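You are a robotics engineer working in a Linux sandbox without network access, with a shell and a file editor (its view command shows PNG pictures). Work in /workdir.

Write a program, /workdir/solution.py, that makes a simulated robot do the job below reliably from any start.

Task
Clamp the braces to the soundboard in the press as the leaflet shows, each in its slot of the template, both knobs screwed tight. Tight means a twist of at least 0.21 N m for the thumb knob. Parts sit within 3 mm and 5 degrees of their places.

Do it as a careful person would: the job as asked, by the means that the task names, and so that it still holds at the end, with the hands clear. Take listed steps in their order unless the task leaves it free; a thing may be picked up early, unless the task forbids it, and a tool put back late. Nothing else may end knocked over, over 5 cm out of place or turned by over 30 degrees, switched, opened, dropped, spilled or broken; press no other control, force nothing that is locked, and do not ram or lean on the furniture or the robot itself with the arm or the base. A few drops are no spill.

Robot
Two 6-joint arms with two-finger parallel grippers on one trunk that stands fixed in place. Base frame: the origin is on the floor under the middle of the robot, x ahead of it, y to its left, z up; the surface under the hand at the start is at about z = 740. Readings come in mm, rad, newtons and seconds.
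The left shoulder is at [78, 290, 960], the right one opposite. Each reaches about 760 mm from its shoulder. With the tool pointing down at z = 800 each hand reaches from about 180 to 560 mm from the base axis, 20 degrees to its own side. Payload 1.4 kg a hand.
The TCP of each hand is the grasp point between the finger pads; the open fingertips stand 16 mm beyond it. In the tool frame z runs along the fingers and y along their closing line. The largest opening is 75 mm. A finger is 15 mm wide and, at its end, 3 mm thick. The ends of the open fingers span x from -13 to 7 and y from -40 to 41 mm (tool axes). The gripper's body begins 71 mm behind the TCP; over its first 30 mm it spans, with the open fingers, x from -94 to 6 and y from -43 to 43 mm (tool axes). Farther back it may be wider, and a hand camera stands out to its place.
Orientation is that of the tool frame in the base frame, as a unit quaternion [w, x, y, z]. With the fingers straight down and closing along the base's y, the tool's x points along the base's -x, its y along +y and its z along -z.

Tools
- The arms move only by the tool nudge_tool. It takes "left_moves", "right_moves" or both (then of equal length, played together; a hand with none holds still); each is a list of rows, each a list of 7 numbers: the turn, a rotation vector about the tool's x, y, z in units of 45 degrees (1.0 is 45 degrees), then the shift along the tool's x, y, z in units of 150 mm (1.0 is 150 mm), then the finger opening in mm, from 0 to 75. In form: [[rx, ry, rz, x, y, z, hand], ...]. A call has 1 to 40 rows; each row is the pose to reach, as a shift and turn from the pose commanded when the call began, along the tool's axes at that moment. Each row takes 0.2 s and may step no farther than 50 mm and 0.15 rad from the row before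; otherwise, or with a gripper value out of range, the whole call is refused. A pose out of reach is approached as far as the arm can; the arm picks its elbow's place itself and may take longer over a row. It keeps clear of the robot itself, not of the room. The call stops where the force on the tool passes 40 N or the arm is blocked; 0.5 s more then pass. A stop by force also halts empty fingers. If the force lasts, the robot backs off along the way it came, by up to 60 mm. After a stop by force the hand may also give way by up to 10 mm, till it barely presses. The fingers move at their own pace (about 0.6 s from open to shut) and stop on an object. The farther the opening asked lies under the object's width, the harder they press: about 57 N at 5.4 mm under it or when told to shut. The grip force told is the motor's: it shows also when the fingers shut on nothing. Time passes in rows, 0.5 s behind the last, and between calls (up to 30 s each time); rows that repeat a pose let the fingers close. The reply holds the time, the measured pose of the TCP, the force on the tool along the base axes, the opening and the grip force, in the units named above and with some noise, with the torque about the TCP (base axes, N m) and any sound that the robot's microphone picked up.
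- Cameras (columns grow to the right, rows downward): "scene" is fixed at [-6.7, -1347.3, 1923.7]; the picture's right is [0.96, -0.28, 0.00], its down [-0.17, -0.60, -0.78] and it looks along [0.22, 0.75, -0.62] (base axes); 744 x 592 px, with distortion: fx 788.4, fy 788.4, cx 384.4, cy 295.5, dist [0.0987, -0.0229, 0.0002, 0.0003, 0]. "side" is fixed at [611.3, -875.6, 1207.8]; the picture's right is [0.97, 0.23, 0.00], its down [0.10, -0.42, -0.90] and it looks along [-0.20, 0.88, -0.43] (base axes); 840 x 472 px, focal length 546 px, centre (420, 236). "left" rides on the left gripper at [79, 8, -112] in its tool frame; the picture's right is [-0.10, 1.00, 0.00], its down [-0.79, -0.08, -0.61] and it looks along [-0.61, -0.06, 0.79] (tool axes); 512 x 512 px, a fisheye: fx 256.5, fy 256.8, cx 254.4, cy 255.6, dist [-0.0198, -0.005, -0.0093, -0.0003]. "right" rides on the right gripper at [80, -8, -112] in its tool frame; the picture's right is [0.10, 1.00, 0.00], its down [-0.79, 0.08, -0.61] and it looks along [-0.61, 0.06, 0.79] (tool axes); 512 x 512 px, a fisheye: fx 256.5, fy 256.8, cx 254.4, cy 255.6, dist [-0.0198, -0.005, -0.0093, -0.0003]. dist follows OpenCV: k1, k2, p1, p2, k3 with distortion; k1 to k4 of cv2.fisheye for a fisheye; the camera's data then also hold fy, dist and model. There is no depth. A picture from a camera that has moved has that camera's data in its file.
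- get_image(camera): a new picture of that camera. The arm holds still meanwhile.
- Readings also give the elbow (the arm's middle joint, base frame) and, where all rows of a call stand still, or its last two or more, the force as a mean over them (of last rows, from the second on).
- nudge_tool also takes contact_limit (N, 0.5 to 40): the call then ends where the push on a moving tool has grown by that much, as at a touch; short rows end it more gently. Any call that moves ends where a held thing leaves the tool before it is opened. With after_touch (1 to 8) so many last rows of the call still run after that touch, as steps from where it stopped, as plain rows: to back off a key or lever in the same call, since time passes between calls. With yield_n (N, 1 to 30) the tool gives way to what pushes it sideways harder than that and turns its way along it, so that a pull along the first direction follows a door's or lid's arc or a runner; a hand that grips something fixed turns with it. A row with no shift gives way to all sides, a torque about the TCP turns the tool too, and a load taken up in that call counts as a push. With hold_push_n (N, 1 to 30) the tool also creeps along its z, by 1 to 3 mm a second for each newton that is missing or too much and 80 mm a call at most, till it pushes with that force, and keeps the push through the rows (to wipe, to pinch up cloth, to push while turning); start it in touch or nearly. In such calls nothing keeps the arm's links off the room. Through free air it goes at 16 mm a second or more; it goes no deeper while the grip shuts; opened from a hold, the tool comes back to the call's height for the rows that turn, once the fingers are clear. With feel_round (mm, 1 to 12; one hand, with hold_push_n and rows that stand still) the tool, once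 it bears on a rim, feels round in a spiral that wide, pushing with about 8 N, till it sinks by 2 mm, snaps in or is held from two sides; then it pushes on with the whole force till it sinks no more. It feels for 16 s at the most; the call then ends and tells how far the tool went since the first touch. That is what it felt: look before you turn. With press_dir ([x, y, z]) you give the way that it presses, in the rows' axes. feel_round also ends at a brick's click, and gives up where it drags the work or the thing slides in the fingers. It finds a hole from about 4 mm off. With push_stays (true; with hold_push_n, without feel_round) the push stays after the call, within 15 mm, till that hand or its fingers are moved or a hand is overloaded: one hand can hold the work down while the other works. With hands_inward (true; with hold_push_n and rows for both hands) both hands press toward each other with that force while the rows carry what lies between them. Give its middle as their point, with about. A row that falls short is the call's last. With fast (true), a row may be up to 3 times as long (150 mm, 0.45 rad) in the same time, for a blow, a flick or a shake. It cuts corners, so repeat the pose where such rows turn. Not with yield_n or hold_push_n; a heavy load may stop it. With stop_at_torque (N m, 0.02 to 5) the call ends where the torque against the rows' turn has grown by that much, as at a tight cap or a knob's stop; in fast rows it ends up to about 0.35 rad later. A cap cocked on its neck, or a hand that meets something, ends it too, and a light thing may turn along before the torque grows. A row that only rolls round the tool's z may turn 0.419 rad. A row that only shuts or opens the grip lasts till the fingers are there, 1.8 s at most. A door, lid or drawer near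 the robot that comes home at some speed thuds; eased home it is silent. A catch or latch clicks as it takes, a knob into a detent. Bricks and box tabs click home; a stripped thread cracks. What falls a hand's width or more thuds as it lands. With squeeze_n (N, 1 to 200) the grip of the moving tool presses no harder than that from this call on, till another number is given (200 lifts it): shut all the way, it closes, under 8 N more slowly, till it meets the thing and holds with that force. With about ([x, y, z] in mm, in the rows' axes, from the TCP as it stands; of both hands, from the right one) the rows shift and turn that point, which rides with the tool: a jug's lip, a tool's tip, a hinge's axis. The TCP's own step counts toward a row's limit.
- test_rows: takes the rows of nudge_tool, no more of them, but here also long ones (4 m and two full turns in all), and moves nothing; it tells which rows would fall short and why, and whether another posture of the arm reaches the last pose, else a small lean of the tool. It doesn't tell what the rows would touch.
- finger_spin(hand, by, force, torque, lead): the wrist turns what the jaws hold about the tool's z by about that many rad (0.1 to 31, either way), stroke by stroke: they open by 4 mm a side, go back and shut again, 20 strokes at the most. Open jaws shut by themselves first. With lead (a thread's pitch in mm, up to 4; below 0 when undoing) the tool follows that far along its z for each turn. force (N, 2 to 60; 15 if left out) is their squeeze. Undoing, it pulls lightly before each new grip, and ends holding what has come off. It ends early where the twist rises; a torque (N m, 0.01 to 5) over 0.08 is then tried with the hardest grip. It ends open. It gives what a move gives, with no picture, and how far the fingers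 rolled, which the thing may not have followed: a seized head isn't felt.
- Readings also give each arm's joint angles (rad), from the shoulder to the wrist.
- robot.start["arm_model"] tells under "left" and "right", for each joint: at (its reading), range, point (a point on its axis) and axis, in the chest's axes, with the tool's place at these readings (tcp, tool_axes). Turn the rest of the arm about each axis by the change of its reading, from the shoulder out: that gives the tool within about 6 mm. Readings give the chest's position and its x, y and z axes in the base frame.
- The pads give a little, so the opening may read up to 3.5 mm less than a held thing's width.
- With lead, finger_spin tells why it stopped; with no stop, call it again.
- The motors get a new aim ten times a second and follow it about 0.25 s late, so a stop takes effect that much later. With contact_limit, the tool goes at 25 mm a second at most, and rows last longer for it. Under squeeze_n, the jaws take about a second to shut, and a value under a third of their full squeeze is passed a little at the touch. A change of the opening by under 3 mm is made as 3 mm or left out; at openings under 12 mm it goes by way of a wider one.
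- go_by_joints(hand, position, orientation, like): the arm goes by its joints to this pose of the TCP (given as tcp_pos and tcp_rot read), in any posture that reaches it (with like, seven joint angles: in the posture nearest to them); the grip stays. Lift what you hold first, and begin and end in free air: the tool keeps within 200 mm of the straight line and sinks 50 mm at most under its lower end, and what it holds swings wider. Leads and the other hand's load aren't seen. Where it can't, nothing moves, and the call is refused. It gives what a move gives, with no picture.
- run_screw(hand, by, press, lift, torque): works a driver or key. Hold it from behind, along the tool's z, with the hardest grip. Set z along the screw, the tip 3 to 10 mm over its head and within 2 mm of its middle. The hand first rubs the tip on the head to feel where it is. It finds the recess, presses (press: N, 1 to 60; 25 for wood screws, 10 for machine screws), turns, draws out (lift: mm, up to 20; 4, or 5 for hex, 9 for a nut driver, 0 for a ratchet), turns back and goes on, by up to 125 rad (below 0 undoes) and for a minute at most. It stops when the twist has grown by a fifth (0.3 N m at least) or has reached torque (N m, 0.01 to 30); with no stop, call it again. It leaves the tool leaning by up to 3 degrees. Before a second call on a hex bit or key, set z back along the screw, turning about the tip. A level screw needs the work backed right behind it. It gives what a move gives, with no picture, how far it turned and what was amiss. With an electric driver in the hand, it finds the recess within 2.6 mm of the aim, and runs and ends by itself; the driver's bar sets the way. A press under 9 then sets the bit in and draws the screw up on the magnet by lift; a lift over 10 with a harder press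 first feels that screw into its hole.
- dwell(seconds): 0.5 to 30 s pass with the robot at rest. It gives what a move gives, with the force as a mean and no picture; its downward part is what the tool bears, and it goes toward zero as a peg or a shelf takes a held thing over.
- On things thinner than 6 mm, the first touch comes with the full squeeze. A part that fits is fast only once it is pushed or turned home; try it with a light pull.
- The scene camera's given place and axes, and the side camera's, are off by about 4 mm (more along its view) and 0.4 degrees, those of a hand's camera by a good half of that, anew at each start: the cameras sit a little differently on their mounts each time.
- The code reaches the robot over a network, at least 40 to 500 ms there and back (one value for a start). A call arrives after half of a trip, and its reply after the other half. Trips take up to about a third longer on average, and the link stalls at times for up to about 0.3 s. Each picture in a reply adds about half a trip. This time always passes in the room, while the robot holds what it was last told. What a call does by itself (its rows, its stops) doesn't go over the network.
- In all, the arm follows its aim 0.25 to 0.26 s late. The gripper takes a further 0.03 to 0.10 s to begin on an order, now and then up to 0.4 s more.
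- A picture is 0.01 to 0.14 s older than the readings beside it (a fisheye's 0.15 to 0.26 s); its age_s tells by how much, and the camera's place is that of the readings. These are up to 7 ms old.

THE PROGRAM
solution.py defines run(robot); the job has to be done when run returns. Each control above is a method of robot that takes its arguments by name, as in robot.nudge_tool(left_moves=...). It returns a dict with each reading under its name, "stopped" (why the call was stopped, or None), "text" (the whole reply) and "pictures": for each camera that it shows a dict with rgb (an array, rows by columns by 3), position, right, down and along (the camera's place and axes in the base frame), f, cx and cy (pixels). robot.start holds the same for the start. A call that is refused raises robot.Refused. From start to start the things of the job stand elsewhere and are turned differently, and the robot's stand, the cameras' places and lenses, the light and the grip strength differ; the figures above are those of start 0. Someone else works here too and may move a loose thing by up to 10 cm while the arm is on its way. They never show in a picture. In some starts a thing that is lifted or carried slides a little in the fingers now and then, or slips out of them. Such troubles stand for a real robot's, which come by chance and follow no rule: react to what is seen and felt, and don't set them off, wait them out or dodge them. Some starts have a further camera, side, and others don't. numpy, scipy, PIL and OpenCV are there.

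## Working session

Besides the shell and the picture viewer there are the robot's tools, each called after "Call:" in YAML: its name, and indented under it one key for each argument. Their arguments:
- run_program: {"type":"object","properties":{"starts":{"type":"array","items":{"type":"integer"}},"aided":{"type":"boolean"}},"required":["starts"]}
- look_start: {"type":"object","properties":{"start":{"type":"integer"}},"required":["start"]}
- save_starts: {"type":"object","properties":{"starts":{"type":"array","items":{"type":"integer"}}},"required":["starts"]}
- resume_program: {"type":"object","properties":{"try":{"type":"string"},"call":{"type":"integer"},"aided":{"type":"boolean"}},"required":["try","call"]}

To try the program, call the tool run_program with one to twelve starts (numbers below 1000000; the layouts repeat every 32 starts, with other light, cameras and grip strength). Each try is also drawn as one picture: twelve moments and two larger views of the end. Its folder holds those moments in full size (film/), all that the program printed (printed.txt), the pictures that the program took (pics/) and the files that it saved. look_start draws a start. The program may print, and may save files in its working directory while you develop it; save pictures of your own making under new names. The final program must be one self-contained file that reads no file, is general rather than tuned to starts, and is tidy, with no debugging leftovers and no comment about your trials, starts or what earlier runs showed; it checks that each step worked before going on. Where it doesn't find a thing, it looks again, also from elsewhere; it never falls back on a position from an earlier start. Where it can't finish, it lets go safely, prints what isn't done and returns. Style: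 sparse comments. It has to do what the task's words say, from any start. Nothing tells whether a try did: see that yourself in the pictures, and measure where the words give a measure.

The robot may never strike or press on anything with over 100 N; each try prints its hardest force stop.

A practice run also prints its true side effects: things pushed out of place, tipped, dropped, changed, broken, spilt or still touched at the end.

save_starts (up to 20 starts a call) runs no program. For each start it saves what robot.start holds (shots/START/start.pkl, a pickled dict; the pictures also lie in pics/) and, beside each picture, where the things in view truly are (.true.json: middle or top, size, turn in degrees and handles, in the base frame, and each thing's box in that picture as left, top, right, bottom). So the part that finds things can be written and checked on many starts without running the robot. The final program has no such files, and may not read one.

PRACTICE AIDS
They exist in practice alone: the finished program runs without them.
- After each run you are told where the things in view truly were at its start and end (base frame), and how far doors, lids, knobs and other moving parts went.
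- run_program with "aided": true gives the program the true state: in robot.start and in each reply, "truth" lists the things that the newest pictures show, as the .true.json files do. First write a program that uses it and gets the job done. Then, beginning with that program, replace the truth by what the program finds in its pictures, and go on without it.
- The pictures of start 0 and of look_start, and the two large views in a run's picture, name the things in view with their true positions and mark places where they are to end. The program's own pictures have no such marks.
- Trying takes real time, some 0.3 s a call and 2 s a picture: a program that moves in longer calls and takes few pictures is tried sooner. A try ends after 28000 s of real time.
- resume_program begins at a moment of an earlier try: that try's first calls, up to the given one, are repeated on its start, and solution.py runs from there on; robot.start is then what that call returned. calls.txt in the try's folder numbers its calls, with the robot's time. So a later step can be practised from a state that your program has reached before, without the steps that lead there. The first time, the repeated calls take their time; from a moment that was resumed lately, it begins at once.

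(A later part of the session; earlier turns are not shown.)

```bash
cd /workdir && cat src/c_shapes.py src/d_arm.py
```

```text
# The gripper

MOUNT = {'left': twist([-0.4965, -0.5479, 1.6022, 79.5, 7.6, -112.1]), 'right': twist([-0.5336, -0.4842, 1.4160, 79.7, -7.8, -112.2])}
FINGER = np.array([[16, -3, 2.6], [6, -12, 4.5], [-12, -29, 8], [-36, -52, 18], [-45, -92, 22], [-71, -92, 25]])  # z, back edge, thickness


def box_points(low, high, step):
    axes = [np.linspace(a, b, max(2, round((b - a) / step) + 1)) for a, b in zip(low, high)]
    P = np.stack(np.meshgrid(*axes), -1).reshape(-1, 3)
    return P[(np.isclose(P, low) | np.isclose(P, high)).any(1)]


def finger_lumps(width):
    lumps = []
    for side in (1, -1):
        for a, b in zip(FINGER, FINGER[1:]):
            levels = np.linspace(a, b, 4)
            lumps.append(np.array([(x, side * (width / 2 + y), z) for z, back, thick in levels
                                   for x in np.linspace(back, 7, 4) for y in (0, thick)]))
    return lumps


BODY = [box_points((-94, -44, -101), (7, 44, -66), 15), box_points((-75, -30, -190), (-13, 30, -101), 30)]
CAMERA = box_points((66, -22, -138), (98, 22, -107), 15)


def finger_edges(width):
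    edges = []
    for side in (1, -1):
        def at(x, y, z):
            return x, side * (width / 2 + y), z
        for a, b, n, out in ((at(6.7, 3.5, 11.5), at(6.7, 7.1, -9), 10, (0, side, 0)), (at(6.7, 11.7, -21.5), at(6.7, 23, -48.5), 10, (0, side, 0)),
                             (at(6.7, .6, 15.2), at(6.7, 1.4, 15.2), 3, UP), (at(-18, 0, -1), at(-38, 1.55, -21.6), 8, (0, -side, 0))):
            edges.append(stroke(a, b, n, (.6, 0, -.8), out, (-.3, -.6, -.1)))
    return sum(edges[1:], edges[0])


def pointing(heading, tilt=0.0, lean=0.0):
    """Tool axes: fingers down with the camera behind, tipped ahead by tilt and to the left by lean."""
    return rz(heading) @ ry(-tilt) @ rx(lean) @ DOWN


# The things

def eared(a, b, r, tip, half, ear_r):
    """Outline of a plate with round corners and an ear at each end."""
    arc = circle(1, n=24)[:7]
    quarter = np.vstack([[tip - ear_r, half - ear_r] + ear_r * arc, [a, half], [a - r, b - r] + r * arc])
    upper = np.vstack([quarter, quarter[::-1] * [-1, 1]])
    return np.vstack([upper, -upper])


def guitar():
    radii = np.array([118.1, 118.8, 119.3, 118.7, 113.9, 102.7, 84.8, 67.5, 59.6, 55.9, 55.0, 56.1, 59.6, 66.2, 75.1, 86.4, 97.7,
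                      107.5, 115.4, 120.7, 122.7, 122.2, 120.5, 119.2, 118.6])
    radii = np.r_[radii, radii[-2::-1]]
    spline = CubicSpline(np.linspace(0, 240, len(radii)), radii, bc_type='periodic')
    return spline(np.arange(240))[:, None] * circle(1, n=240)


def tabbed(body, tip, half):
    upper = body[body[:, 1] > half + 1.5]
    upper = np.vstack([[tip, half], [upper[0, 0], half], upper, [upper[-1, 0], half], [-tip, half]])
    return np.vstack([upper, upper[::-1] * [1, -1]])


def slices(outline, z0, z1, step=12.0):
    """A plate cut into convex lumps."""
    p = np.vstack([resample(outline, 2.0)[0], outline])
    cuts = np.linspace(p[:, 0].min(), p[:, 0].max(), 2 + int(np.ptp(p[:, 0]) / step))
    strips = [p[(p[:, 0] >= a - 1) & (p[:, 0] <= b + 1)] for a, b in zip(cuts, cuts[1:])]
    return [np.vstack([lifted(s, z0), lifted(s, z1)]) for s in strips]


class Shape:
    """Edges to fit, lumps that hide what is behind, and boxes (x, y, half length, half width, top) to keep clear of."""

    def __init__(self, name, edges, lumps, boxes, outline, top, holes=(), weight=.1, squeeze=30):
        self.name, self.edges, self.lumps, self.boxes = name, edges, lumps, np.array(boxes, float)
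        self.outline, self.top, self.holes, self.weight, self.squeeze = outline, top, holes, weight, squeeze
        self.grasps, self.rough = [], []
        self.ends = np.outer([1, -1], [np.clip(outline[:, 0].max(), 20, STUD) if name != 'caul' else STUD, 0, 0])


STUD, STUD_TOP, THREAD_TOP, SHANK_TOP, CAUL_LEVEL, CAUL_TOP = 131.0, 45.0, 35.5, 23.7, 18.0, 28.0
TIGHT = .33  # N m beyond the wrist's friction, well over the .21 that is asked
FOOT = (1.0, 1.5)  # inset and height of the chamfer round a brace's foot
WOOD, PALE = (1, -1, 0), (.7, -.3, 0)
SOUND_HOLE = circle(23, 46)
HOLES = np.array([(STUD, 0, 0), (-STUD, 0, 0)])
STUD_HOLES = [circle(4.4, STUD), circle(4.4, -STUD)]
STUD_LUMPS = [np.vstack([lifted(hole, 0), lifted(hole, STUD_TOP)]) for hole in STUD_HOLES]
SLOTS = {'cross brace': [flat(88, 0, 0, 90 * DEG), flat(10, 0, 0, 90 * DEG)],
         'fan brace': [flat(-45, -34, 0, 7 * DEG), flat(-45, 0), flat(-45, 34, 0, -7 * DEG)],
         'tail block': [flat(-100, 0, 0, 90 * DEG)]}
SIZES = {'cross brace': (88, 9, 16), 'fan brace': (68, 7, 16), 'tail block': (40, 16, 16)}


def press_shape():
    outline = rect(328, 184)
    edges = ring(rect(327.8, 183.4), -1.25, WOOD, Edges.OUTLINE, 4) + ring(rect(327, 182.7), -21.5, WOOD, Edges.OUTLINE, 4, -1.0)
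    edges += ring(circle(23.2, 46), 0, (-.4, -.2, 0)) + ring(guitar(), 0, (.4, .3, 0), Edges.LINE)
    boxes = [(0, 0, 164, 92, 0)] + [(s * x, 0, a, b, top) for s in (1, -1) for x, a, b, top in ((STUD, 4, 4, STUD_TOP), (154, 7, 21, 18))]
    return Shape('press', edges, slices(outline, -21, 0, 40), boxes, outline, 0, [SOUND_HOLE])


def board_shape():
    outline = tabbed(guitar(), 144, 14.1)
    edges = prism(outline, 0, 2, PALE) + ring(circle(22.9, 46.2)[::-1], 2, (.4, .2, 0), step=2.5)
    for hole in STUD_HOLES:
        edges += ring(hole[::-1], 2, (.5, 0, 0), step=1.5)
    return Shape('soundboard', edges, slices(outline, 0, 2), [(0, 0, 120, 85, 2), (0, 0, 144, 14, 2)], outline, 2, [SOUND_HOLE], .5, 25)


def template_shape():
    outline, bright = eared(112, 60, 12.3, 144, 15, 5), (1, -.7, -.2)
    holes = [SOUND_HOLE] + [rect(SIZES[name][0] + 1.4, SIZES[name][1] + 1.4, *S[:2, 3], yaw_of(S)) for name in SLOTS for S in SLOTS[name]]
    edges = ring(outline, 7, bright)
    for hole in holes + STUD_HOLES:
        edges += ring(hole[::-1], 7, bright, step=2.5)
    return Shape('template', edges, slices(outline, 0, 7), [(0, 0, 112, 60, 7), (0, 0, 144, 15, 7)], outline, 7, holes, 1.8, 55)


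def caul_shape():
    handle, haze = rect(171, 21.8), (.8, -.5, .6)
    edges = prism(eared(117.3, 50, 12.2, 160.4, 17, 5), 2.2, 8.8, haze) + moulded(handle, [(0, 12.2), (0, 30.2), (2, 32.2)], (1, -.5, -.5), 2)
    for hole in STUD_HOLES:
        edges += ring(hole[::-1], 9, haze, step=1.5)
    boxes = [(0, 0, 117, 50, 10), (0, 0, 160, 17, 10), (0, 0, 86, 11, 34)]
    return Shape('caul', edges, slices(handle, 10, 34, 30), boxes, handle, 30, weight=3.0, squeeze=55)


def block_shape(name, a, b, h):
    outline, hue = rect(a, b), (1, -.55, -.1)
    edges = block(a, b, h - .2, FOOT, hue) if h >= b else block(a, b - .8, h - .2, (.1, .3), hue)
    return Shape(name, edges, [np.vstack([lifted(outline, 0), lifted(outline, h)])], [(0, 0, a / 2, b / 2, h)], outline, h, squeeze=40)


def knob_shape():
    outline = circle(15.7, n=12)
    edges = moulded(circle(14.95), [(0, 5.9), (0, 15.3), (1.5, 17)], (.4, -1, .3), 1.5) + ring(circle(4.1)[::-1], 17, (.3, .3, .3), step=1.0)
    return Shape('knob', edges, [np.vstack([lifted(outline, 0), lifted(outline, 17)])], [(0, 0, 14, 14, 17)], outline, 17)


def rest_shape():
    outline = rect(164, 80, -15)
    return Shape('rest', None, slices(outline, 0, 24, 60), [(59, 0, 8, 40, 24), (-89, 0, 8, 40, 24), (-15, 0, 70, 15, 10)], outline, 24)


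PRESS, BOARD, TEMPLATE, CAUL, KNOB, REST = press_shape(), board_shape(), template_shape(), caul_shape(), knob_shape(), rest_shape()
UPRIGHT = {name: block_shape(name, a, b, h) for name, (a, b, h) in SIZES.items()}
LYING = {name: block_shape(name, a, h, b) for name, (a, b, h) in SIZES.items() if b < h}
SMALL = [KNOB, *UPRIGHT.values(), *LYING.values()]


# The arms

class Model:
    """Where a hand truly is: the read chain with a displaced base, joint offsets, sag, gains and a camera mount."""
    DOUBT = np.r_[np.array([1, 1, 2]) * DEG, 8, 8, 8, np.array([2.5] * 5 + [1, 1, 4, 4] + [.2] * 6 + [.2] * 3) * DEG, .7, .7, .7]
    PLAY = np.array([.13, .04, .04, .06, .13, .13]) * DEG

    def __init__(self, hand):
        self.hand, self.mount = hand, MOUNT[hand]
        self.par, self.cov = np.zeros(len(self.DOUBT)), np.diag(self.DOUBT ** 2)

    def load(self, q):
        """Gravity's torque on each joint, roughly."""
        T, p, axes = chain(self.hand, q)
        centres = np.array([(p[1] + p[2]) / 2, (p[2] + p[3]) / 2, p[3], p[4] + 40 * T[:3, 2]])
        masses = np.array([[1.2, 1, .4, 1], [0, 1, .4, 1], [0, 0, 0, 1], [0, 0, 0, 1]]) / 1000
        arms = centres[None] - p[1:5, None]
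        return np.r_[0, ((axes[1:5, 1:2] * arms[..., 0] - axes[1:5, 0:1] * arms[..., 1]) * masses).sum(1), 0]

    def terms(self, q):
        return np.c_[np.eye(6)[:, 1:], np.diag(self.load(q))[:, 1:5], np.diag(q - [0, .8, 1.3, .7, 1.57, 0])]

    def base(self):
        return shift(*SHOULDER[self.hand]) @ twist(self.par[:6]) @ shift(*-SHOULDER[self.hand])

    def chain(self, q):
        T, p, axes = chain(self.hand, q + self.terms(q) @ self.par[6:-6])
        base = self.base()
        return base @ T, screws(apply(base, p), axes @ base[:3, :3].T)

    def tool(self, q):
        return self.chain(q)[0]

    def eye(self):
        return self.mount @ twist(self.par[-6:])

    def camera(self, q):
        """The camera's pose, its derivatives by the parameters, and its scatter from play, as twists in the room."""
        T, S = self.chain(q)
        T = T @ self.eye()
        J = np.c_[adjoint(shift(*SHOULDER[self.hand])), S @ self.terms(q), adjoint(T)]
        return T, J, (S * self.PLAY ** 2) @ S.T + carried(spread(.04, .2), T)

    def solve(self, T):
        """The joint readings at which the tool is at T, or as near as the arm gets."""
        q = np.clip(joints(self.hand, T)[0], Q_MIN, Q_MAX)
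        for _ in range(3):
            q = np.clip(joints(self.hand, T @ inv(self.tool(q)) @ chain(self.hand, q)[0])[0], Q_MIN, Q_MAX)
        return q


def calibrate(models, views, press):
    """Fits both arms' models and the press's place to views (hand, joints, fit, z); those with a z only tell level and height."""
    n = len(Model.DOUBT)
    prior = np.diag(np.r_[Model.DOUBT, Model.DOUBT, .3, 100, 100] ** -2.0)
    for _ in range(3):
        H, g = prior.copy(), -prior @ np.r_[models['left'].par, models['right'].par, 0, 0, 0]
        for hand, q, fit, z in views:
            T, J, scatter = models[hand].camera(q)
            seen = T @ fit.C
            X = press if z is None else flat(*seen[:2, 3], z, yaw_of(seen))
            A = adjoint(inv(X))
            cov = A @ scatter @ A.T + np.linalg.inv(fit.info + np.linalg.inv(spread(20, 200)))
            if z is not None:
                cov += spread(np.array([.15, .15, 60]), [500, 500, .6])
            D = np.zeros((6, 2 * n + 3))
            D[:, (0 if hand == 'left' else n):][:, :n] = A @ J
            D[2:5, -3:] = -np.eye(3) * (z is None)
            r, W = untwist(inv(X) @ seen), np.linalg.inv(cov)
            predicted = cov + A @ J @ models[hand].cov @ J.T @ A.T
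            W /= max(1, r @ np.linalg.solve(predicted, r) / 20)
            H += D.T @ W @ D
            g -= D.T @ W @ r
        cov = np.linalg.inv(H)
        x = cov @ g
        for hand, at in (('left', 0), ('right', n)):
            models[hand].par += x[at:at + n]
        press = press @ flat(x[-2], x[-1], 0, x[-3])
    cov = np.linalg.inv(H[:-3, :-3])
    models['left'].cov, models['right'].cov = cov[:n, :n], cov[n:, n:]
    return press


class Arm:
    """Moves one arm by its joints and leads each of them past its friction."""
    SCATTER = np.array([.1, .16, .26, .2, .13, .13]) * DEG
    FRICTION, LOAD_FRICTION, SAG = np.array([[.49, .47, .69, .57, .76, .64], [0, .97, 0, 3.9, 5, 0], [0, .22, .22, .9, 5.5, 0]]) * DEG
    GIVE = np.array([0, .56, .85, 4.5, 4.6, 4.5]) * DEG / 1000
    SUBSETS = [np.array(s, bool) for s in itertools.product((0, 1), repeat=6)]

    def __init__(self, robot, hand):
        self.robot, self.hand, self.model = robot, hand, Model(hand)
        self.drag, self.bias = np.zeros(6), np.zeros(6)
        self.opening, self.held, self.fingers = 75.0, None, []
        self.note(robot.start)
        self.aim = self.q.copy()

    def note(self, reply):
        q = np.array(reply[self.hand + '_joint angles'], float)[[0, 1, 3, 4, 5, 6]]
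        T, points, axes = chain(self.hand, q)
        J = np.cross(axes, T[:3, 3] - points).T
        miss = reply[self.hand + '_tcp_pos'] - T[:3, 3]
        self.q = q + np.linalg.solve(J.T @ J + np.eye(6) * 300 ** 2, J.T @ miss)
        self.width = float(reply[self.hand + '_width'])
        self.force, self.torque = np.array(reply[self.hand + '_force']), np.array(reply[self.hand + '_ft_torque'])

    def tool(self):
        return self.model.tool(self.q)

    def holds(self):
        return bool(self.held) and self.width > self.held.grasp.span - 5

    def twist_about(self, point):
        """The torque on the tool about the vertical through a point."""
        return self.torque[2] + np.cross(self.tool()[:3, 3] - point, self.force)[2] / 1000

    def anchor(self):
        """Sets the commanded pose to the present one; only in free air."""
        q = np.clip(self.q, Q_MIN, Q_MAX)
        T = chain(self.hand, q)[0]
        x, y, z, w = Rotation.from_matrix(T[:3, :3]).as_quat().tolist()
        self.note(self.robot.go_by_joints(hand=self.hand, position=T[:3, 3].tolist(), orientation=[w, x, y, z], like=np.insert(q, 2, 0).tolist()))
        self.aim = q

    def send(self, aims, pace=1.0, **options):
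        """Plays joint aims, with rows in between where a step would be too long."""
        path, last = [], self.aim
        for aim in np.clip(aims, Q_MIN, Q_MAX):
            poses = [chain(self.hand, q)[0] for q in np.linspace(last, aim, 5)]
            steps = np.array([untwist(inv(a) @ b) for a, b in zip(poses, poses[1:])])
            n = 4 * max(np.linalg.norm(steps[:, :3], axis=1).max() / .135, np.linalg.norm(steps[:, 3:], axis=1).max() / 44) / pace
            path += list(np.linspace(last, aim, int(n) + 2)[1:])
            last = aim
        while path:
            back, rows = inv(chain(self.hand, self.aim)[0]), []
            for q in path[:40]:
                x = untwist(back @ chain(self.hand, q)[0])
                if np.linalg.norm(x[:3]) > 2.9:
                    break
                rows.append([*(x[:3] / (45 * DEG)).tolist(), *(x[3:] / 150).tolist(), float(self.opening)])
            reply = self.robot.nudge_tool(**{self.hand + '_moves': rows}, **options)
            self.note(reply)
            self.aim, path = path[len(rows) - 1], path[len(rows):]
            if reply['stopped'] or 'out of reach' in reply['text']:
                self.aim = self.q.copy()
                raise Trouble(f"the {self.hand} arm was stopped: {reply['stopped'] or 'out of reach'}")

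    def led(self, q, way=0):
        """The aim that drags the joints to q while they move the given way, or rests them there."""
        load = self.model.load(q)
        aim = q + way * (self.FRICTION + self.LOAD_FRICTION * np.abs(load) + self.drag) - self.SAG * load + self.bias
        if self.held:
            T, points, axes = chain(self.hand, q)
            aim += self.GIVE * self.held.shape.weight * np.cross(axes, (T @ self.held.X)[:3, 3] - points)[:, 2]
        return aim

    def leading(self, path):
        """Aims for joint waypoints, with the friction taken up beforehand."""
        aims, last = [], self.q
        for q in path:
            way = np.sign(q - last) * (np.abs(q - last) > .02 * DEG)
            aims += [self.led(last + (q - last) * .02, way), self.led(q, way)]
            last = q
        return aims, way

    def follow(self, path, pace=1.0, learn=True):
        start, (aims, way) = self.q, self.leading(path)
        self.send(aims + [aims[-1], self.led(path[-1])], pace)
        if learn:
            stuck = np.abs(self.q - start) < .3 * np.abs(path[-1] - start)
            miss = np.clip(path[-1] - self.q + .15 * DEG * way * stuck, -.5 * DEG, .5 * DEG)
            self.drag = np.clip(self.drag + .12 * miss * way, -.25 * DEG, .6 * DEG)
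            self.bias = np.clip(self.bias + .18 * miss * np.abs(way), -DEG, DEG)

    def relax(self):
        """Stops pushing on whatever is in the way."""
        self.send([self.led(self.q)] * 2)

    def line(self, T, step=25.0):
        start = self.tool()
        turn, move = rvec(T[:3, :3] @ start[:3, :3].T), T[:3, 3] - start[:3, 3]
        n = 1 + int(max(np.linalg.norm(move) / step, np.linalg.norm(turn) / .2))
        return [self.model.solve(pose(rot(turn * k / n) @ start[:3, :3], start[:3, 3] + move * k / n)) for k in range(1, n + 1)]

    def rise(self, height, pace=.25):
        self.follow(self.line(shift(z=height) @ self.tool()), pace)

    def dipped(self, q, depth):
        """The joint angles that put the tool lower by the shoulder alone."""
        T, S = self.model.chain(q)
        return q - np.eye(6)[1] * depth / (adjoint(shift(*-T[:3, 3])) @ S)[5, 1]

    def motion(self, points):
        """Where points of the tool's frame are, how they move with the joints, and how the tool turns."""
        T, S = self.model.chain(self.q)
        P = apply(T, points)
        return P, np.stack([S[3:] + np.cross(S[:3].T, p).T for p in P]), S[:3]

    def mend(self, measure, within, tries):
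        """Creeps, by the joints that do it best, till the error is small; measure gives it with its derivative."""
        for k in range(tries):
            error, J = measure()
            if np.linalg.norm(error) < within * (1 + .6 * k / tries):
                break
            options = []
            for use in self.SUBSETS[1:]:
                step = np.zeros(6)
                step[use] = np.linalg.solve(J[:, use].T @ J[:, use] + np.eye(use.sum()) * 60, J[:, use].T @ error)
                step = np.clip(self.q + step, Q_MIN, Q_MAX) - self.q
                options.append((np.sum((error - J @ step) ** 2) + .6 * np.sum((J[:, use] * self.SCATTER[use]) ** 2), step))
            left, step = min(options, key=lambda o: o[0])
            if left > error @ error:
                break
            self.follow([self.q + step], .3)

    def settle(self, goal, within=1.0, weights=(.4, .4, .5, 1, 1, .8), tries=4):
        """Brings the fingertips to their place; the weights are per degree and per mm."""
        tip, W = np.array([[0, 0, 12.0]]), np.asarray(weights) / [DEG, DEG, DEG, 1, 1, 1]

        def measure():
            P, J, turn = self.motion(tip)
            return W * np.r_[rvec(goal[:3, :3] @ self.tool()[:3, :3].T), (apply(goal, tip) - P)[0]], W[:, None] * np.vstack([turn, J[0]])

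        self.mend(measure, within, tries)

    def grip(self, opening, **options):
        self.opening = float(np.clip(opening, 0, 75))
        self.send([self.led(self.q)] * 2, **options)

    def look(self):
        """A picture from this hand's camera, with the gripper masked."""
        pic = Picture(self.robot.get_image(camera=self.hand)['pictures'][self.hand])
        pic.q, pic.hand = self.q.copy(), self.hand
        if self.width > 70 and len(self.fingers) < 7:
            self.learn_mount(pic)
        self.place_camera(pic)
        return pic.without(pic.shadow(finger_lumps(self.width) + BODY, inv(self.model.mount), 2))

    def place_camera(self, pic):
        pic.T, J, scatter = self.model.camera(pic.q)
        pic.cov = J @ self.model.cov @ J.T + scatter

    def learn_mount(self, pic):
        mount = MOUNT[self.hand]
        fit = Fit(pic, finger_edges(self.width), inv(mount), carried(spread(.2, 1.7), mount))
        if fit.share > .7:
            self.fingers.append(untwist(mount @ fit.C))
            self.model.mount = inv(twist(np.median(self.fingers, 0))) @ mount
```

```bash
cd /workdir && cat src/e_find.py src/f_bench.py
```

```text
# Finding things

def table_green(pic):
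    img = pic.img[pic.free > 0]
    green = img[(img[:, 1] > 1.12 * img[:, 0]) & (img[:, 1] > 1.05 * img[:, 2])]
    return np.median(green, 0) if len(green) > 300 else np.array([55.0, 85.0, 60.0])


def ramp(value, middle, half):
    return np.clip((value - middle) / half, -1, 1)


def orange(img, green):
    return ramp((img[..., 0] - img[..., 1]) / (img[..., 0] + img[..., 1] + 30), .24, .06)


def wooden(img, green):
    return np.minimum(ramp((img[..., 0] - img[..., 1]) / green[1], .12, .12), -orange(img, green))


def stencil(shape, yaw, cell):
    """Weights that like the shape's colour within its outline and dislike it around and in its holes."""
    half = int((np.linalg.norm(shape.outline, axis=1).max() + 16) / cell)

    def filled(polys):
        mask = np.zeros((2 * half + 1,) * 2, np.uint8)
        cv2.fillPoly(mask, [np.round((p @ rz(yaw)[:2, :2].T / cell + half) * 8).astype(np.int32) for p in polys], 1, shift=3)
        return mask

    body, holes = filled([shape.outline]), filled(shape.holes)
    around = cv2.dilate(body, np.ones((7, 7), np.uint8)) - body
    return sum(k * m.astype(np.float32) / max(1, m.sum()) for k, m in ((.5, body - holes), (-.35, around), (-.15, holes)))


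def guesses(pic, shape, z, cue, count=4, cell=4.0):
    """The most likely level poses of a large thing that stands at height z."""
    xs, ys = np.arange(100, 900, cell), np.arange(-760, 760, cell)
    img, seen = pic.ortho(shift(z=z + shape.top), xs, ys)
    votes = (cue(img, table_green(pic)) * seen).astype(np.float32)
    found = []
    for yaw in np.arange(0, 360, 6) * DEG:
        _, score, _, (i, j) = cv2.minMaxLoc(cv2.filter2D(votes, -1, stencil(shape, yaw, cell), borderType=cv2.BORDER_CONSTANT))
        found.append((score, flat(xs[i], ys[j], z, yaw)))
    best = []
    for score, X in sorted(found, key=lambda f: -f[0]):
        if score > .3 and all(apart(X, B) > 25 or abs(yaw_of(inv(B) @ X)) > 20 * DEG for B in best):
            best.append(X)
    return best[:count]


def fit_at(pic, edges, X, doubt):
    """Fits edges near the pose X in the room; the fit's X is the pose as this arm's model sees it."""
    fit = Fit(pic, edges, inv(pic.T) @ X, doubt + carried(pic.cov, inv(X)))
    fit.X = pic.T @ fit.C
    return fit


def on_table(move, turn, height=.3):
    return spread(np.array([.1, .1, turn]), np.array([move, move, height]))


def levelled(X, z):
    return flat(X[0, 3], X[1, 3], z, yaw_of(X))


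def search(pic, shape, z, cue):
    fits = [fit_at(pic, shape.edges, X, on_table(5, 3)) for X in guesses(pic, shape, z, cue)]
    fits = [f for f in fits if f.share > .55 and f.good > .25 * len(shape.edges.P) / 2]
    return max(fits, key=lambda f: f.good * f.share, default=None)


# Redness and blueness of the things, as logarithms against the mat's colour.
PALETTE = {'mat': [(0, 0), (.06, -.08)], 'knob': [(.24, .17)], 'holder': [(.45, .12), (.56, .04)], 'template': [(1.15, -.9)],
           'cross brace': [(.38, -.12), (.46, -.27)], 'fan brace': [(.62, -.23), (.69, -.38), (.78, -.6)],
           'tail block': [(.8, -.05), (.92, -.18), (1.02, -.35)]}


def stuff(pic):
    """For each name in the palette, the pixels that have its colour."""
    img = np.log((cv2.GaussianBlur(pic.img, (0, 0), .9) + 4) / (table_green(pic) + 4)).astype(np.float32)
    red, blue = img[..., 0] - img[..., 1], img[..., 2] - img[..., 1]
    gaps = np.array([np.min([(red - r) ** 2 + (blue - b) ** 2 for r, b in hues], 0) for hues in PALETTE.values()])
    nearest = gaps.argmin(0)
    masks = {name: (nearest == k).astype(np.uint8) for k, name in enumerate(PALETTE)}
    masks['knob'] &= img[..., 1] < 0
    return masks


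def moments(pic, pixels, z):
    """Level pose, length and width of a patch that is taken to lie at height z."""
    P = pic.on_plane(pixels, z)[:, :2]
    spreads, axes = np.linalg.eigh(np.cov(P.T))
    return flat(*P.mean(0), z, np.arctan2(axes[1, 1], axes[0, 1])), *np.sqrt(12 * np.abs(spreads[::-1]))


def patches(pic, mask):
    mask = cv2.morphologyEx(cv2.morphologyEx(mask, cv2.MORPH_OPEN, np.ones((3, 3))), cv2.MORPH_CLOSE, np.ones((5, 5)))
    count, labels, stats, _ = cv2.connectedComponentsWithStats(mask & pic.free, connectivity=4)
    return [(labels == k).astype(np.uint8) for k in range(1, count) if 50 < stats[k, 4] < 20000]


def judged(pic, masks, shape, fit):
    """Gives a fit its merit: how well the shape's colour fills its silhouette and ends there, and how its top's edges agree."""
    body = pic.shadow(shape.lumps, fit.C)
    inner, rim, outer = (op(body, np.ones((k, k))) & pic.free for op, k in ((cv2.erode, 3), (cv2.dilate, 5), (cv2.dilate, 11)))
    fit.shape, fit.merit, around = shape, 0.0, outer - rim
    if fit.good >= 15 and inner.sum() > 20:
        filled, spilt = ((masks[shape.name] & part).sum() / inner.sum() for part in (inner, around))
        top = fit.hits[shape.edges.P[fit.seen, 2] > shape.top - 1]
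        fit.merit = (.55 * filled + .35 * top.sum() / max(1, len(top)) + .1 * fit.share - 1.5 * spilt) * (.35 + .65 * (body & pic.free).sum() / body.sum())
        ground = masks['mat'] if shape is KNOB else masks['mat'] | masks['holder']
        fit.merit *= min(1, .3 + (ground & around).sum() / max(1, around.sum()))
    return fit


def fit_patch(pic, masks, shape, patch):
    """Fits a small part, on the mat or in the holder, to a patch of its colour."""
    around = cv2.dilate(patch, np.ones((9, 9)))
    in_holder = shape.name in SIZES and (around & masks['holder']).sum() > 1.5 * (around & masks['mat']).sum()
    z, doubt = (TABLE + 4, 1.2) if in_holder else (TABLE, .4)
    goal = moments(pic, cv2.findNonZero(patch), z + shape.top / 2)[0]
    X = levelled(goal, z)
    for _ in range(3):
        body = pic.shadow(shape.lumps, inv(pic.T) @ X) & pic.free
        if body.sum() > 20:
            now = moments(pic, cv2.findNonZero(body), z + shape.top / 2)[0]
            turn = (yaw_of(goal) - yaw_of(now) + np.pi / 2) % np.pi - np.pi / 2
            X = shift(*goal[:3, 3] - now[:3, 3]) @ X @ flat(yaw=turn * (shape is not KNOB))
    return judged(pic, masks, shape, fit_at(pic, shape.edges, X, on_table(1.5, 2, doubt)))


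def foot_side(pic, fit, shape):
    """Whether a lying brace, seen from its side, has its foot towards +y or -y: the chamfer there makes a second crease."""
    eye, ys, misfits = inv(fit.C)[:3, 3], np.arange(-11, 12.5, .25), {}
    near, run = np.sign(eye[1]), (abs(eye[1]) - 8) / (eye[2] - shape.top)
    profile = pic.ortho(fit.X @ shift(z=shape.top), np.arange(-24, 25.), near * ys)[0].mean(1)
    for foot, steps in ((near, [-7.7, 8.3 - FOOT[1], 8.1 + FOOT[0] * run]), (-near, [-7.5, 8.1])):
        bands = [np.c_[np.ones(len(ys)), np.tanh((ys[:, None] - steps - offset) / blur)] for offset in np.arange(-2, 2, .1) for blur in (.7, .9, 1.1, 1.3)]
        misfits[foot] = len(steps) * min(np.linalg.lstsq(B, profile, rcond=None)[1].sum() for B in bands)
    return min(misfits, key=misfits.get)


def find_small(pic, masks):
    fits = []
    for name in [KNOB.name, *SIZES]:
        for patch in patches(pic, masks[name]):
            X, length, width = moments(pic, cv2.findNonZero(patch), TABLE + 10)
            if X[0, 3] > 170 and np.linalg.norm(pic.T[:3, 3] - X[:3, 3]) < 480 and width < 55:
                fits += [fit_patch(pic, masks, s, patch) for s in SMALL if s.name == name and .45 < length / np.ptp(s.outline[:, 0]) < 1.9]
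    kept = []
    for fit in sorted(fits, key=lambda f: -f.merit):
        if fit.merit > .55 and all(apart(fit.X, k.X) > 14 for k in kept):
            kept.append(fit)
    return kept


def stray(pic, X):
    """The level pose of a brace that covers the orange of the template at X; None if none does."""
    xs, ys, top = np.arange(-106, 107.), np.arange(-55, 56.), X @ shift(z=TEMPLATE.top)
    img, seen = pic.without(pic.shadow(STUD_LUMPS, inv(pic.T) @ X, 3)).ortho(top, xs, ys)
    holes = np.zeros(seen.shape, np.uint8)
    cv2.fillPoly(holes, [np.round((hole - (xs[0], ys[0])) * 8).astype(np.int32) for hole in TEMPLATE.holes], 1, shift=3)
    bare = seen & (cv2.dilate(holes, np.ones((3, 3))) == 0)
    pale = np.log((img[..., 1] + img[..., 2] + 8) / (img[..., 0] + 8))
    odd = bare & ((pale > np.median(pale[bare]) + .2) | (img[..., 0] < .4 * np.median(img[bare, 0])))
    odd = cv2.morphologyEx(odd.astype(np.uint8), cv2.MORPH_OPEN, np.ones((2, 2)))
    labels = cv2.connectedComponents(cv2.dilate(odd, np.ones((13, 13))))[1] * odd
    if odd.sum() < 40:
        return None
    rows, columns = np.nonzero(labels == 1 + np.bincount(labels.ravel())[1:].argmax())
    uv = pic.project(apply(top, np.c_[xs[columns], ys[rows], 0 * rows]))
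    return levelled(moments(pic, uv, top[2, 3] + 6)[0], top[2, 3])


# The bench

class Thing:
    def __init__(self, shape, X, trust=1.0):
        self.shape, self.X, self.origin, self.trust = shape, X, X, trust

    def top(self):
        return self.X[2, 3] + self.shape.top

    def boxes(self):
        B = self.shape.boxes
        centres = apply(self.X, np.c_[B[:, :2], B[:, 4]])
        return np.c_[centres[:, :2], np.full(len(B), yaw_of(self.X)), B[:, 2:4], centres[:, 2]]


MAP_X, MAP_Y = np.arange(200, 800, 4.0), np.arange(-700, 700, 4.0)
PLINTH = np.array([[0, 0, 0, 183, 438, 890], [60, 300, 0, 75, 75, 1050], [60, -300, 0, 75, 75, 1050]])


def clearance(points, boxes, floor=TABLE):
    """The least distance of points from the floor and from upright boxes (x, y, yaw, half length, half width, top)."""
    d = points[:, None, :2] - boxes[:, :2]
    c, s = np.cos(boxes[:, 2]), np.sin(boxes[:, 2])
    outside = np.stack([np.abs(d[..., 0] * c + d[..., 1] * s) - boxes[:, 3], np.abs(d[..., 1] * c - d[..., 0] * s) - boxes[:, 4], points[:, 2:] - boxes[:, 5]])
    gap = np.linalg.norm(np.maximum(outside, 0), axis=0) + np.minimum(outside.max(0), 0)
    return min(gap.min(initial=1e3), points[:, 2].min() - floor)


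def hand_points(opening):
    return np.vstack(finger_lumps(opening) + BODY + [CAMERA])


def bearing(hand, point):
    return np.arctan2(point[1] - SHOULDER[hand][1], point[0] - SHOULDER[hand][0])


class Bench:
    """What is known of the table, and how the arms get about and look at it."""

    def __init__(self, robot):
        self.arms = {hand: Arm(robot, hand) for hand in SIDE}
        self.things, self.stack, self.views, self.rests, self.press, self.busy = [], [], [], {}, None, None
        self.models = [arm.model for arm in self.arms.values()]
        self.mat = np.zeros((len(MAP_Y), len(MAP_X)), bool)

    def boxes(self, but=()):
        return np.vstack([PLINTH] + [t.boxes() for t in self.things if t not in but])

    def forget(self, *things):
        self.things = [t for t in self.things if t not in things]

    def arm(self, hand):
        """The arm that is to work now; the other one makes room."""
        if self.busy not in (None, hand):
            self.park(self.arms[self.busy])
        self.busy = hand
        return self.arms[hand]

    def nearer(self, point):
        return self.arm('left' if point[1] > 0 else 'right')

    def park(self, arm):
        side = SIDE[arm.hand]
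        self.travel(arm, arm.model.solve(pose(pointing(side * 45 * DEG), (270, side * 510, 940))))

    def travel(self, arm, q, pace=1.0):
        """Goes to joint angles by a way that is high enough."""
        points = hand_points(arm.opening)
        if arm.held:
            points = np.vstack([points, apply(arm.held.X, np.vstack(arm.held.shape.lumps)[::3])])
        boxes, floor = self.boxes(), TABLE + (35 if self.press else 80)

        def above(q, lift):
            return arm.model.solve(shift(z=lift) @ arm.model.tool(q)) if lift else q

        def room(q):
            return clearance(apply(arm.model.tool(q), points), boxes, floor)

        ends = [next((above(end, lift) for lift in range(0, 160, 10) if room(above(end, lift)) > 22), end) for end in (arm.q, q)]
        for lift in range(0, 150, 20):
            a, b = above(ends[0], lift), above(ends[1], lift)
            if min(room(between) for between in np.linspace(a, b, 3 + int(np.abs(a - b).max() / .08))) > 18:
                break
        path, last = [], arm.q
        for q in (ends[0], a, b, ends[1], q):
            if np.abs(q - last).max() > 1e-4:
                way = np.sign(q - last) * (np.abs(q - last) > .5 * DEG)
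                path.append(arm.led(q, way))
                last = q
        arm.send(path + path[-1:] * 2 + [arm.led(last)], pace)

    def view(self, arm, point, far=330.0, tilt=0.0, turn=0.0, lean=0.0):
        """Takes a picture of a point from that far off; angles in degrees from the arm's own direction."""
        x, y = self.press.X[:2, 3] if self.press else (485, 0)
        shunned = np.vstack([PLINTH, [x + 290, y, 0, 110, 340, TABLE + 265]])  # the leaflet stands behind the press

        def flaw(T):
            q, spare = joints(arm.hand, T)
            return max(0, 10 - spare) + max(0, q[3] - Q_MAX[3]) / DEG + max(0, 25 - clearance(apply(T, hand_points(75)), shunned))

        turns = [pointing(bearing(arm.hand, point), angle * DEG, lean * DEG) @ rz(-turn * DEG) for angle in [*np.arange(tilt, 50, 5), -10, -20]]
        poses = [pose(R, point - R @ (MOUNT[arm.hand][:3, 3] + far * np.array([-.17, 0, .985]))) for R in turns]
        self.travel(arm, arm.model.solve(min(poses, key=flaw)))
        return arm.look()

    def learn(self, pic, fit, z=None):
        self.views.append((pic.hand, pic.q, fit, z))
        self.press.X = calibrate({hand: arm.model for hand, arm in self.arms.items()}, self.views, self.press.X)
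        self.arms[pic.hand].place_camera(pic)
        fit.X = pic.T @ fit.C

    def find(self, arm, shape, z, cue, places):
        for place in places:
            pic = self.view(arm, np.array([*place, z]), 350, 10)
            fit = search(pic, shape, z, cue)
            if fit:
                return pic, fit
        raise Trouble(f'the {shape.name} is not to be seen')

    def find_press(self):
        """Finds the press, and calibrates both arms on views of it."""
        for arm in self.arms.values():
            arm.anchor()
            self.park(arm)
        for hand, side in SIDE.items():
            arm = self.arm(hand)
            places = [(x, y * side) for y in (30, 200, -130) for x in (520, 400, 620)]
            pic, fit = self.find(arm, PRESS, TABLE + 24, wooden, ([self.press.X[:2, 3]] if self.press else []) + places)
            if not self.press:
                self.press = Thing(PRESS, levelled(fit.X, TABLE + 24))
                self.things.append(self.press)
            self.learn(pic, fit)
            for far, tilt, turn, lean, y in ((270, 5, -65, 0, 0), (240, 25, -25, 18, -30), (250, 0, 0, 0, 80), (240, 30, 30, -18, 0), (270, 5, 65, 0, 30)):
                pic = self.view(arm, self.press.X[:3, 3] + [0, y * side, 0], far, tilt, turn, lean)
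                fit = fit_at(pic, PRESS.edges, self.press.X, on_table(1, .3))
                if fit.share > .7 and fit.good > 150:
                    self.learn(pic, fit)

    def uncovered(self, pic, things, grow=2):
        arm = self.arms[pic.hand]
        for thing in things:
            C = inv(arm.model.eye()) @ thing.X if thing is arm.held else inv(pic.T) @ thing.X
            pic = pic.without(pic.shadow(thing.shape.lumps, C, grow))
        return pic

    def loose(self, name=None):
        return [t for t in self.things if t.shape in SMALL and t not in self.stack and name in (None, t.shape.name)]

    def scan(self, arm, point, far=290.0, tilt=0.0, turn=0.0):
        """Looks at a place for free mat and for small parts; gives those that it sees."""
        pic = self.view(arm, np.array([*point[:2], TABLE + 8]), far, tilt, turn)
        masks = stuff(pic)
        self.mat |= pic.without(1 - masks['mat']).ortho(shift(z=TABLE), MAP_X, MAP_Y)[1]
        pic = self.uncovered(pic, [t for t in self.things if t not in self.loose()], 3)
        found = []
        for fit in find_small(pic, masks):
            thing = Thing(fit.shape, fit.X, fit.merit - np.linalg.norm(fit.C[:3, 3]) / 2500)
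            rivals = [t for t in self.loose() if apart(t.X, thing.X) < 22]
            if all(t.trust < thing.trust for t in rivals):
                self.forget(*rivals)
                self.things.append(thing)
                found.append(thing)
        return found

    def spots(self, thing):
        """Poses where a thing could be put down: a plate on its rest or crosswise on the press, a small part on the free mat."""
        shape, spots = thing.shape, []
        rim = lifted(resample(shape.outline, 15)[0], 0)
        if shape in self.rests:
            spots = [self.rests[shape].X @ flat(x, 0, REST.top, yaw * DEG) for x in (0, -30, -55) for yaw in (0, 20, -20)]
            spots = [X for X in spots if clearance(apply(X, rim), self.press.boxes()) > 6]
        if shape is TEMPLATE:
            spots += [self.press.X @ flat(0, 25, BOARD.top, yaw * DEG) for yaw in (-50, -70, -90)]
        if shape in SMALL:
            room, boxes = cv2.distanceTransform(self.mat.astype(np.uint8), cv2.DIST_L2, 5) * 4, self.boxes([thing])
            for x, y, yaw in itertools.product(MAP_X[15:110:8], MAP_Y[25:-25:8], np.arange(0, 60 if shape is KNOB else 360, 20) * DEG):
                P = apply(flat(x, y, TABLE + 5, yaw), rim)
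                if room[tuple(((P[:, 1::-1] - (MAP_Y[0], MAP_X[0])) // 4).astype(int).T)].min() > 21 and clearance(P, boxes, 0) > 21:
                    spots.append(flat(x, y, TABLE, yaw))
        return spots
```

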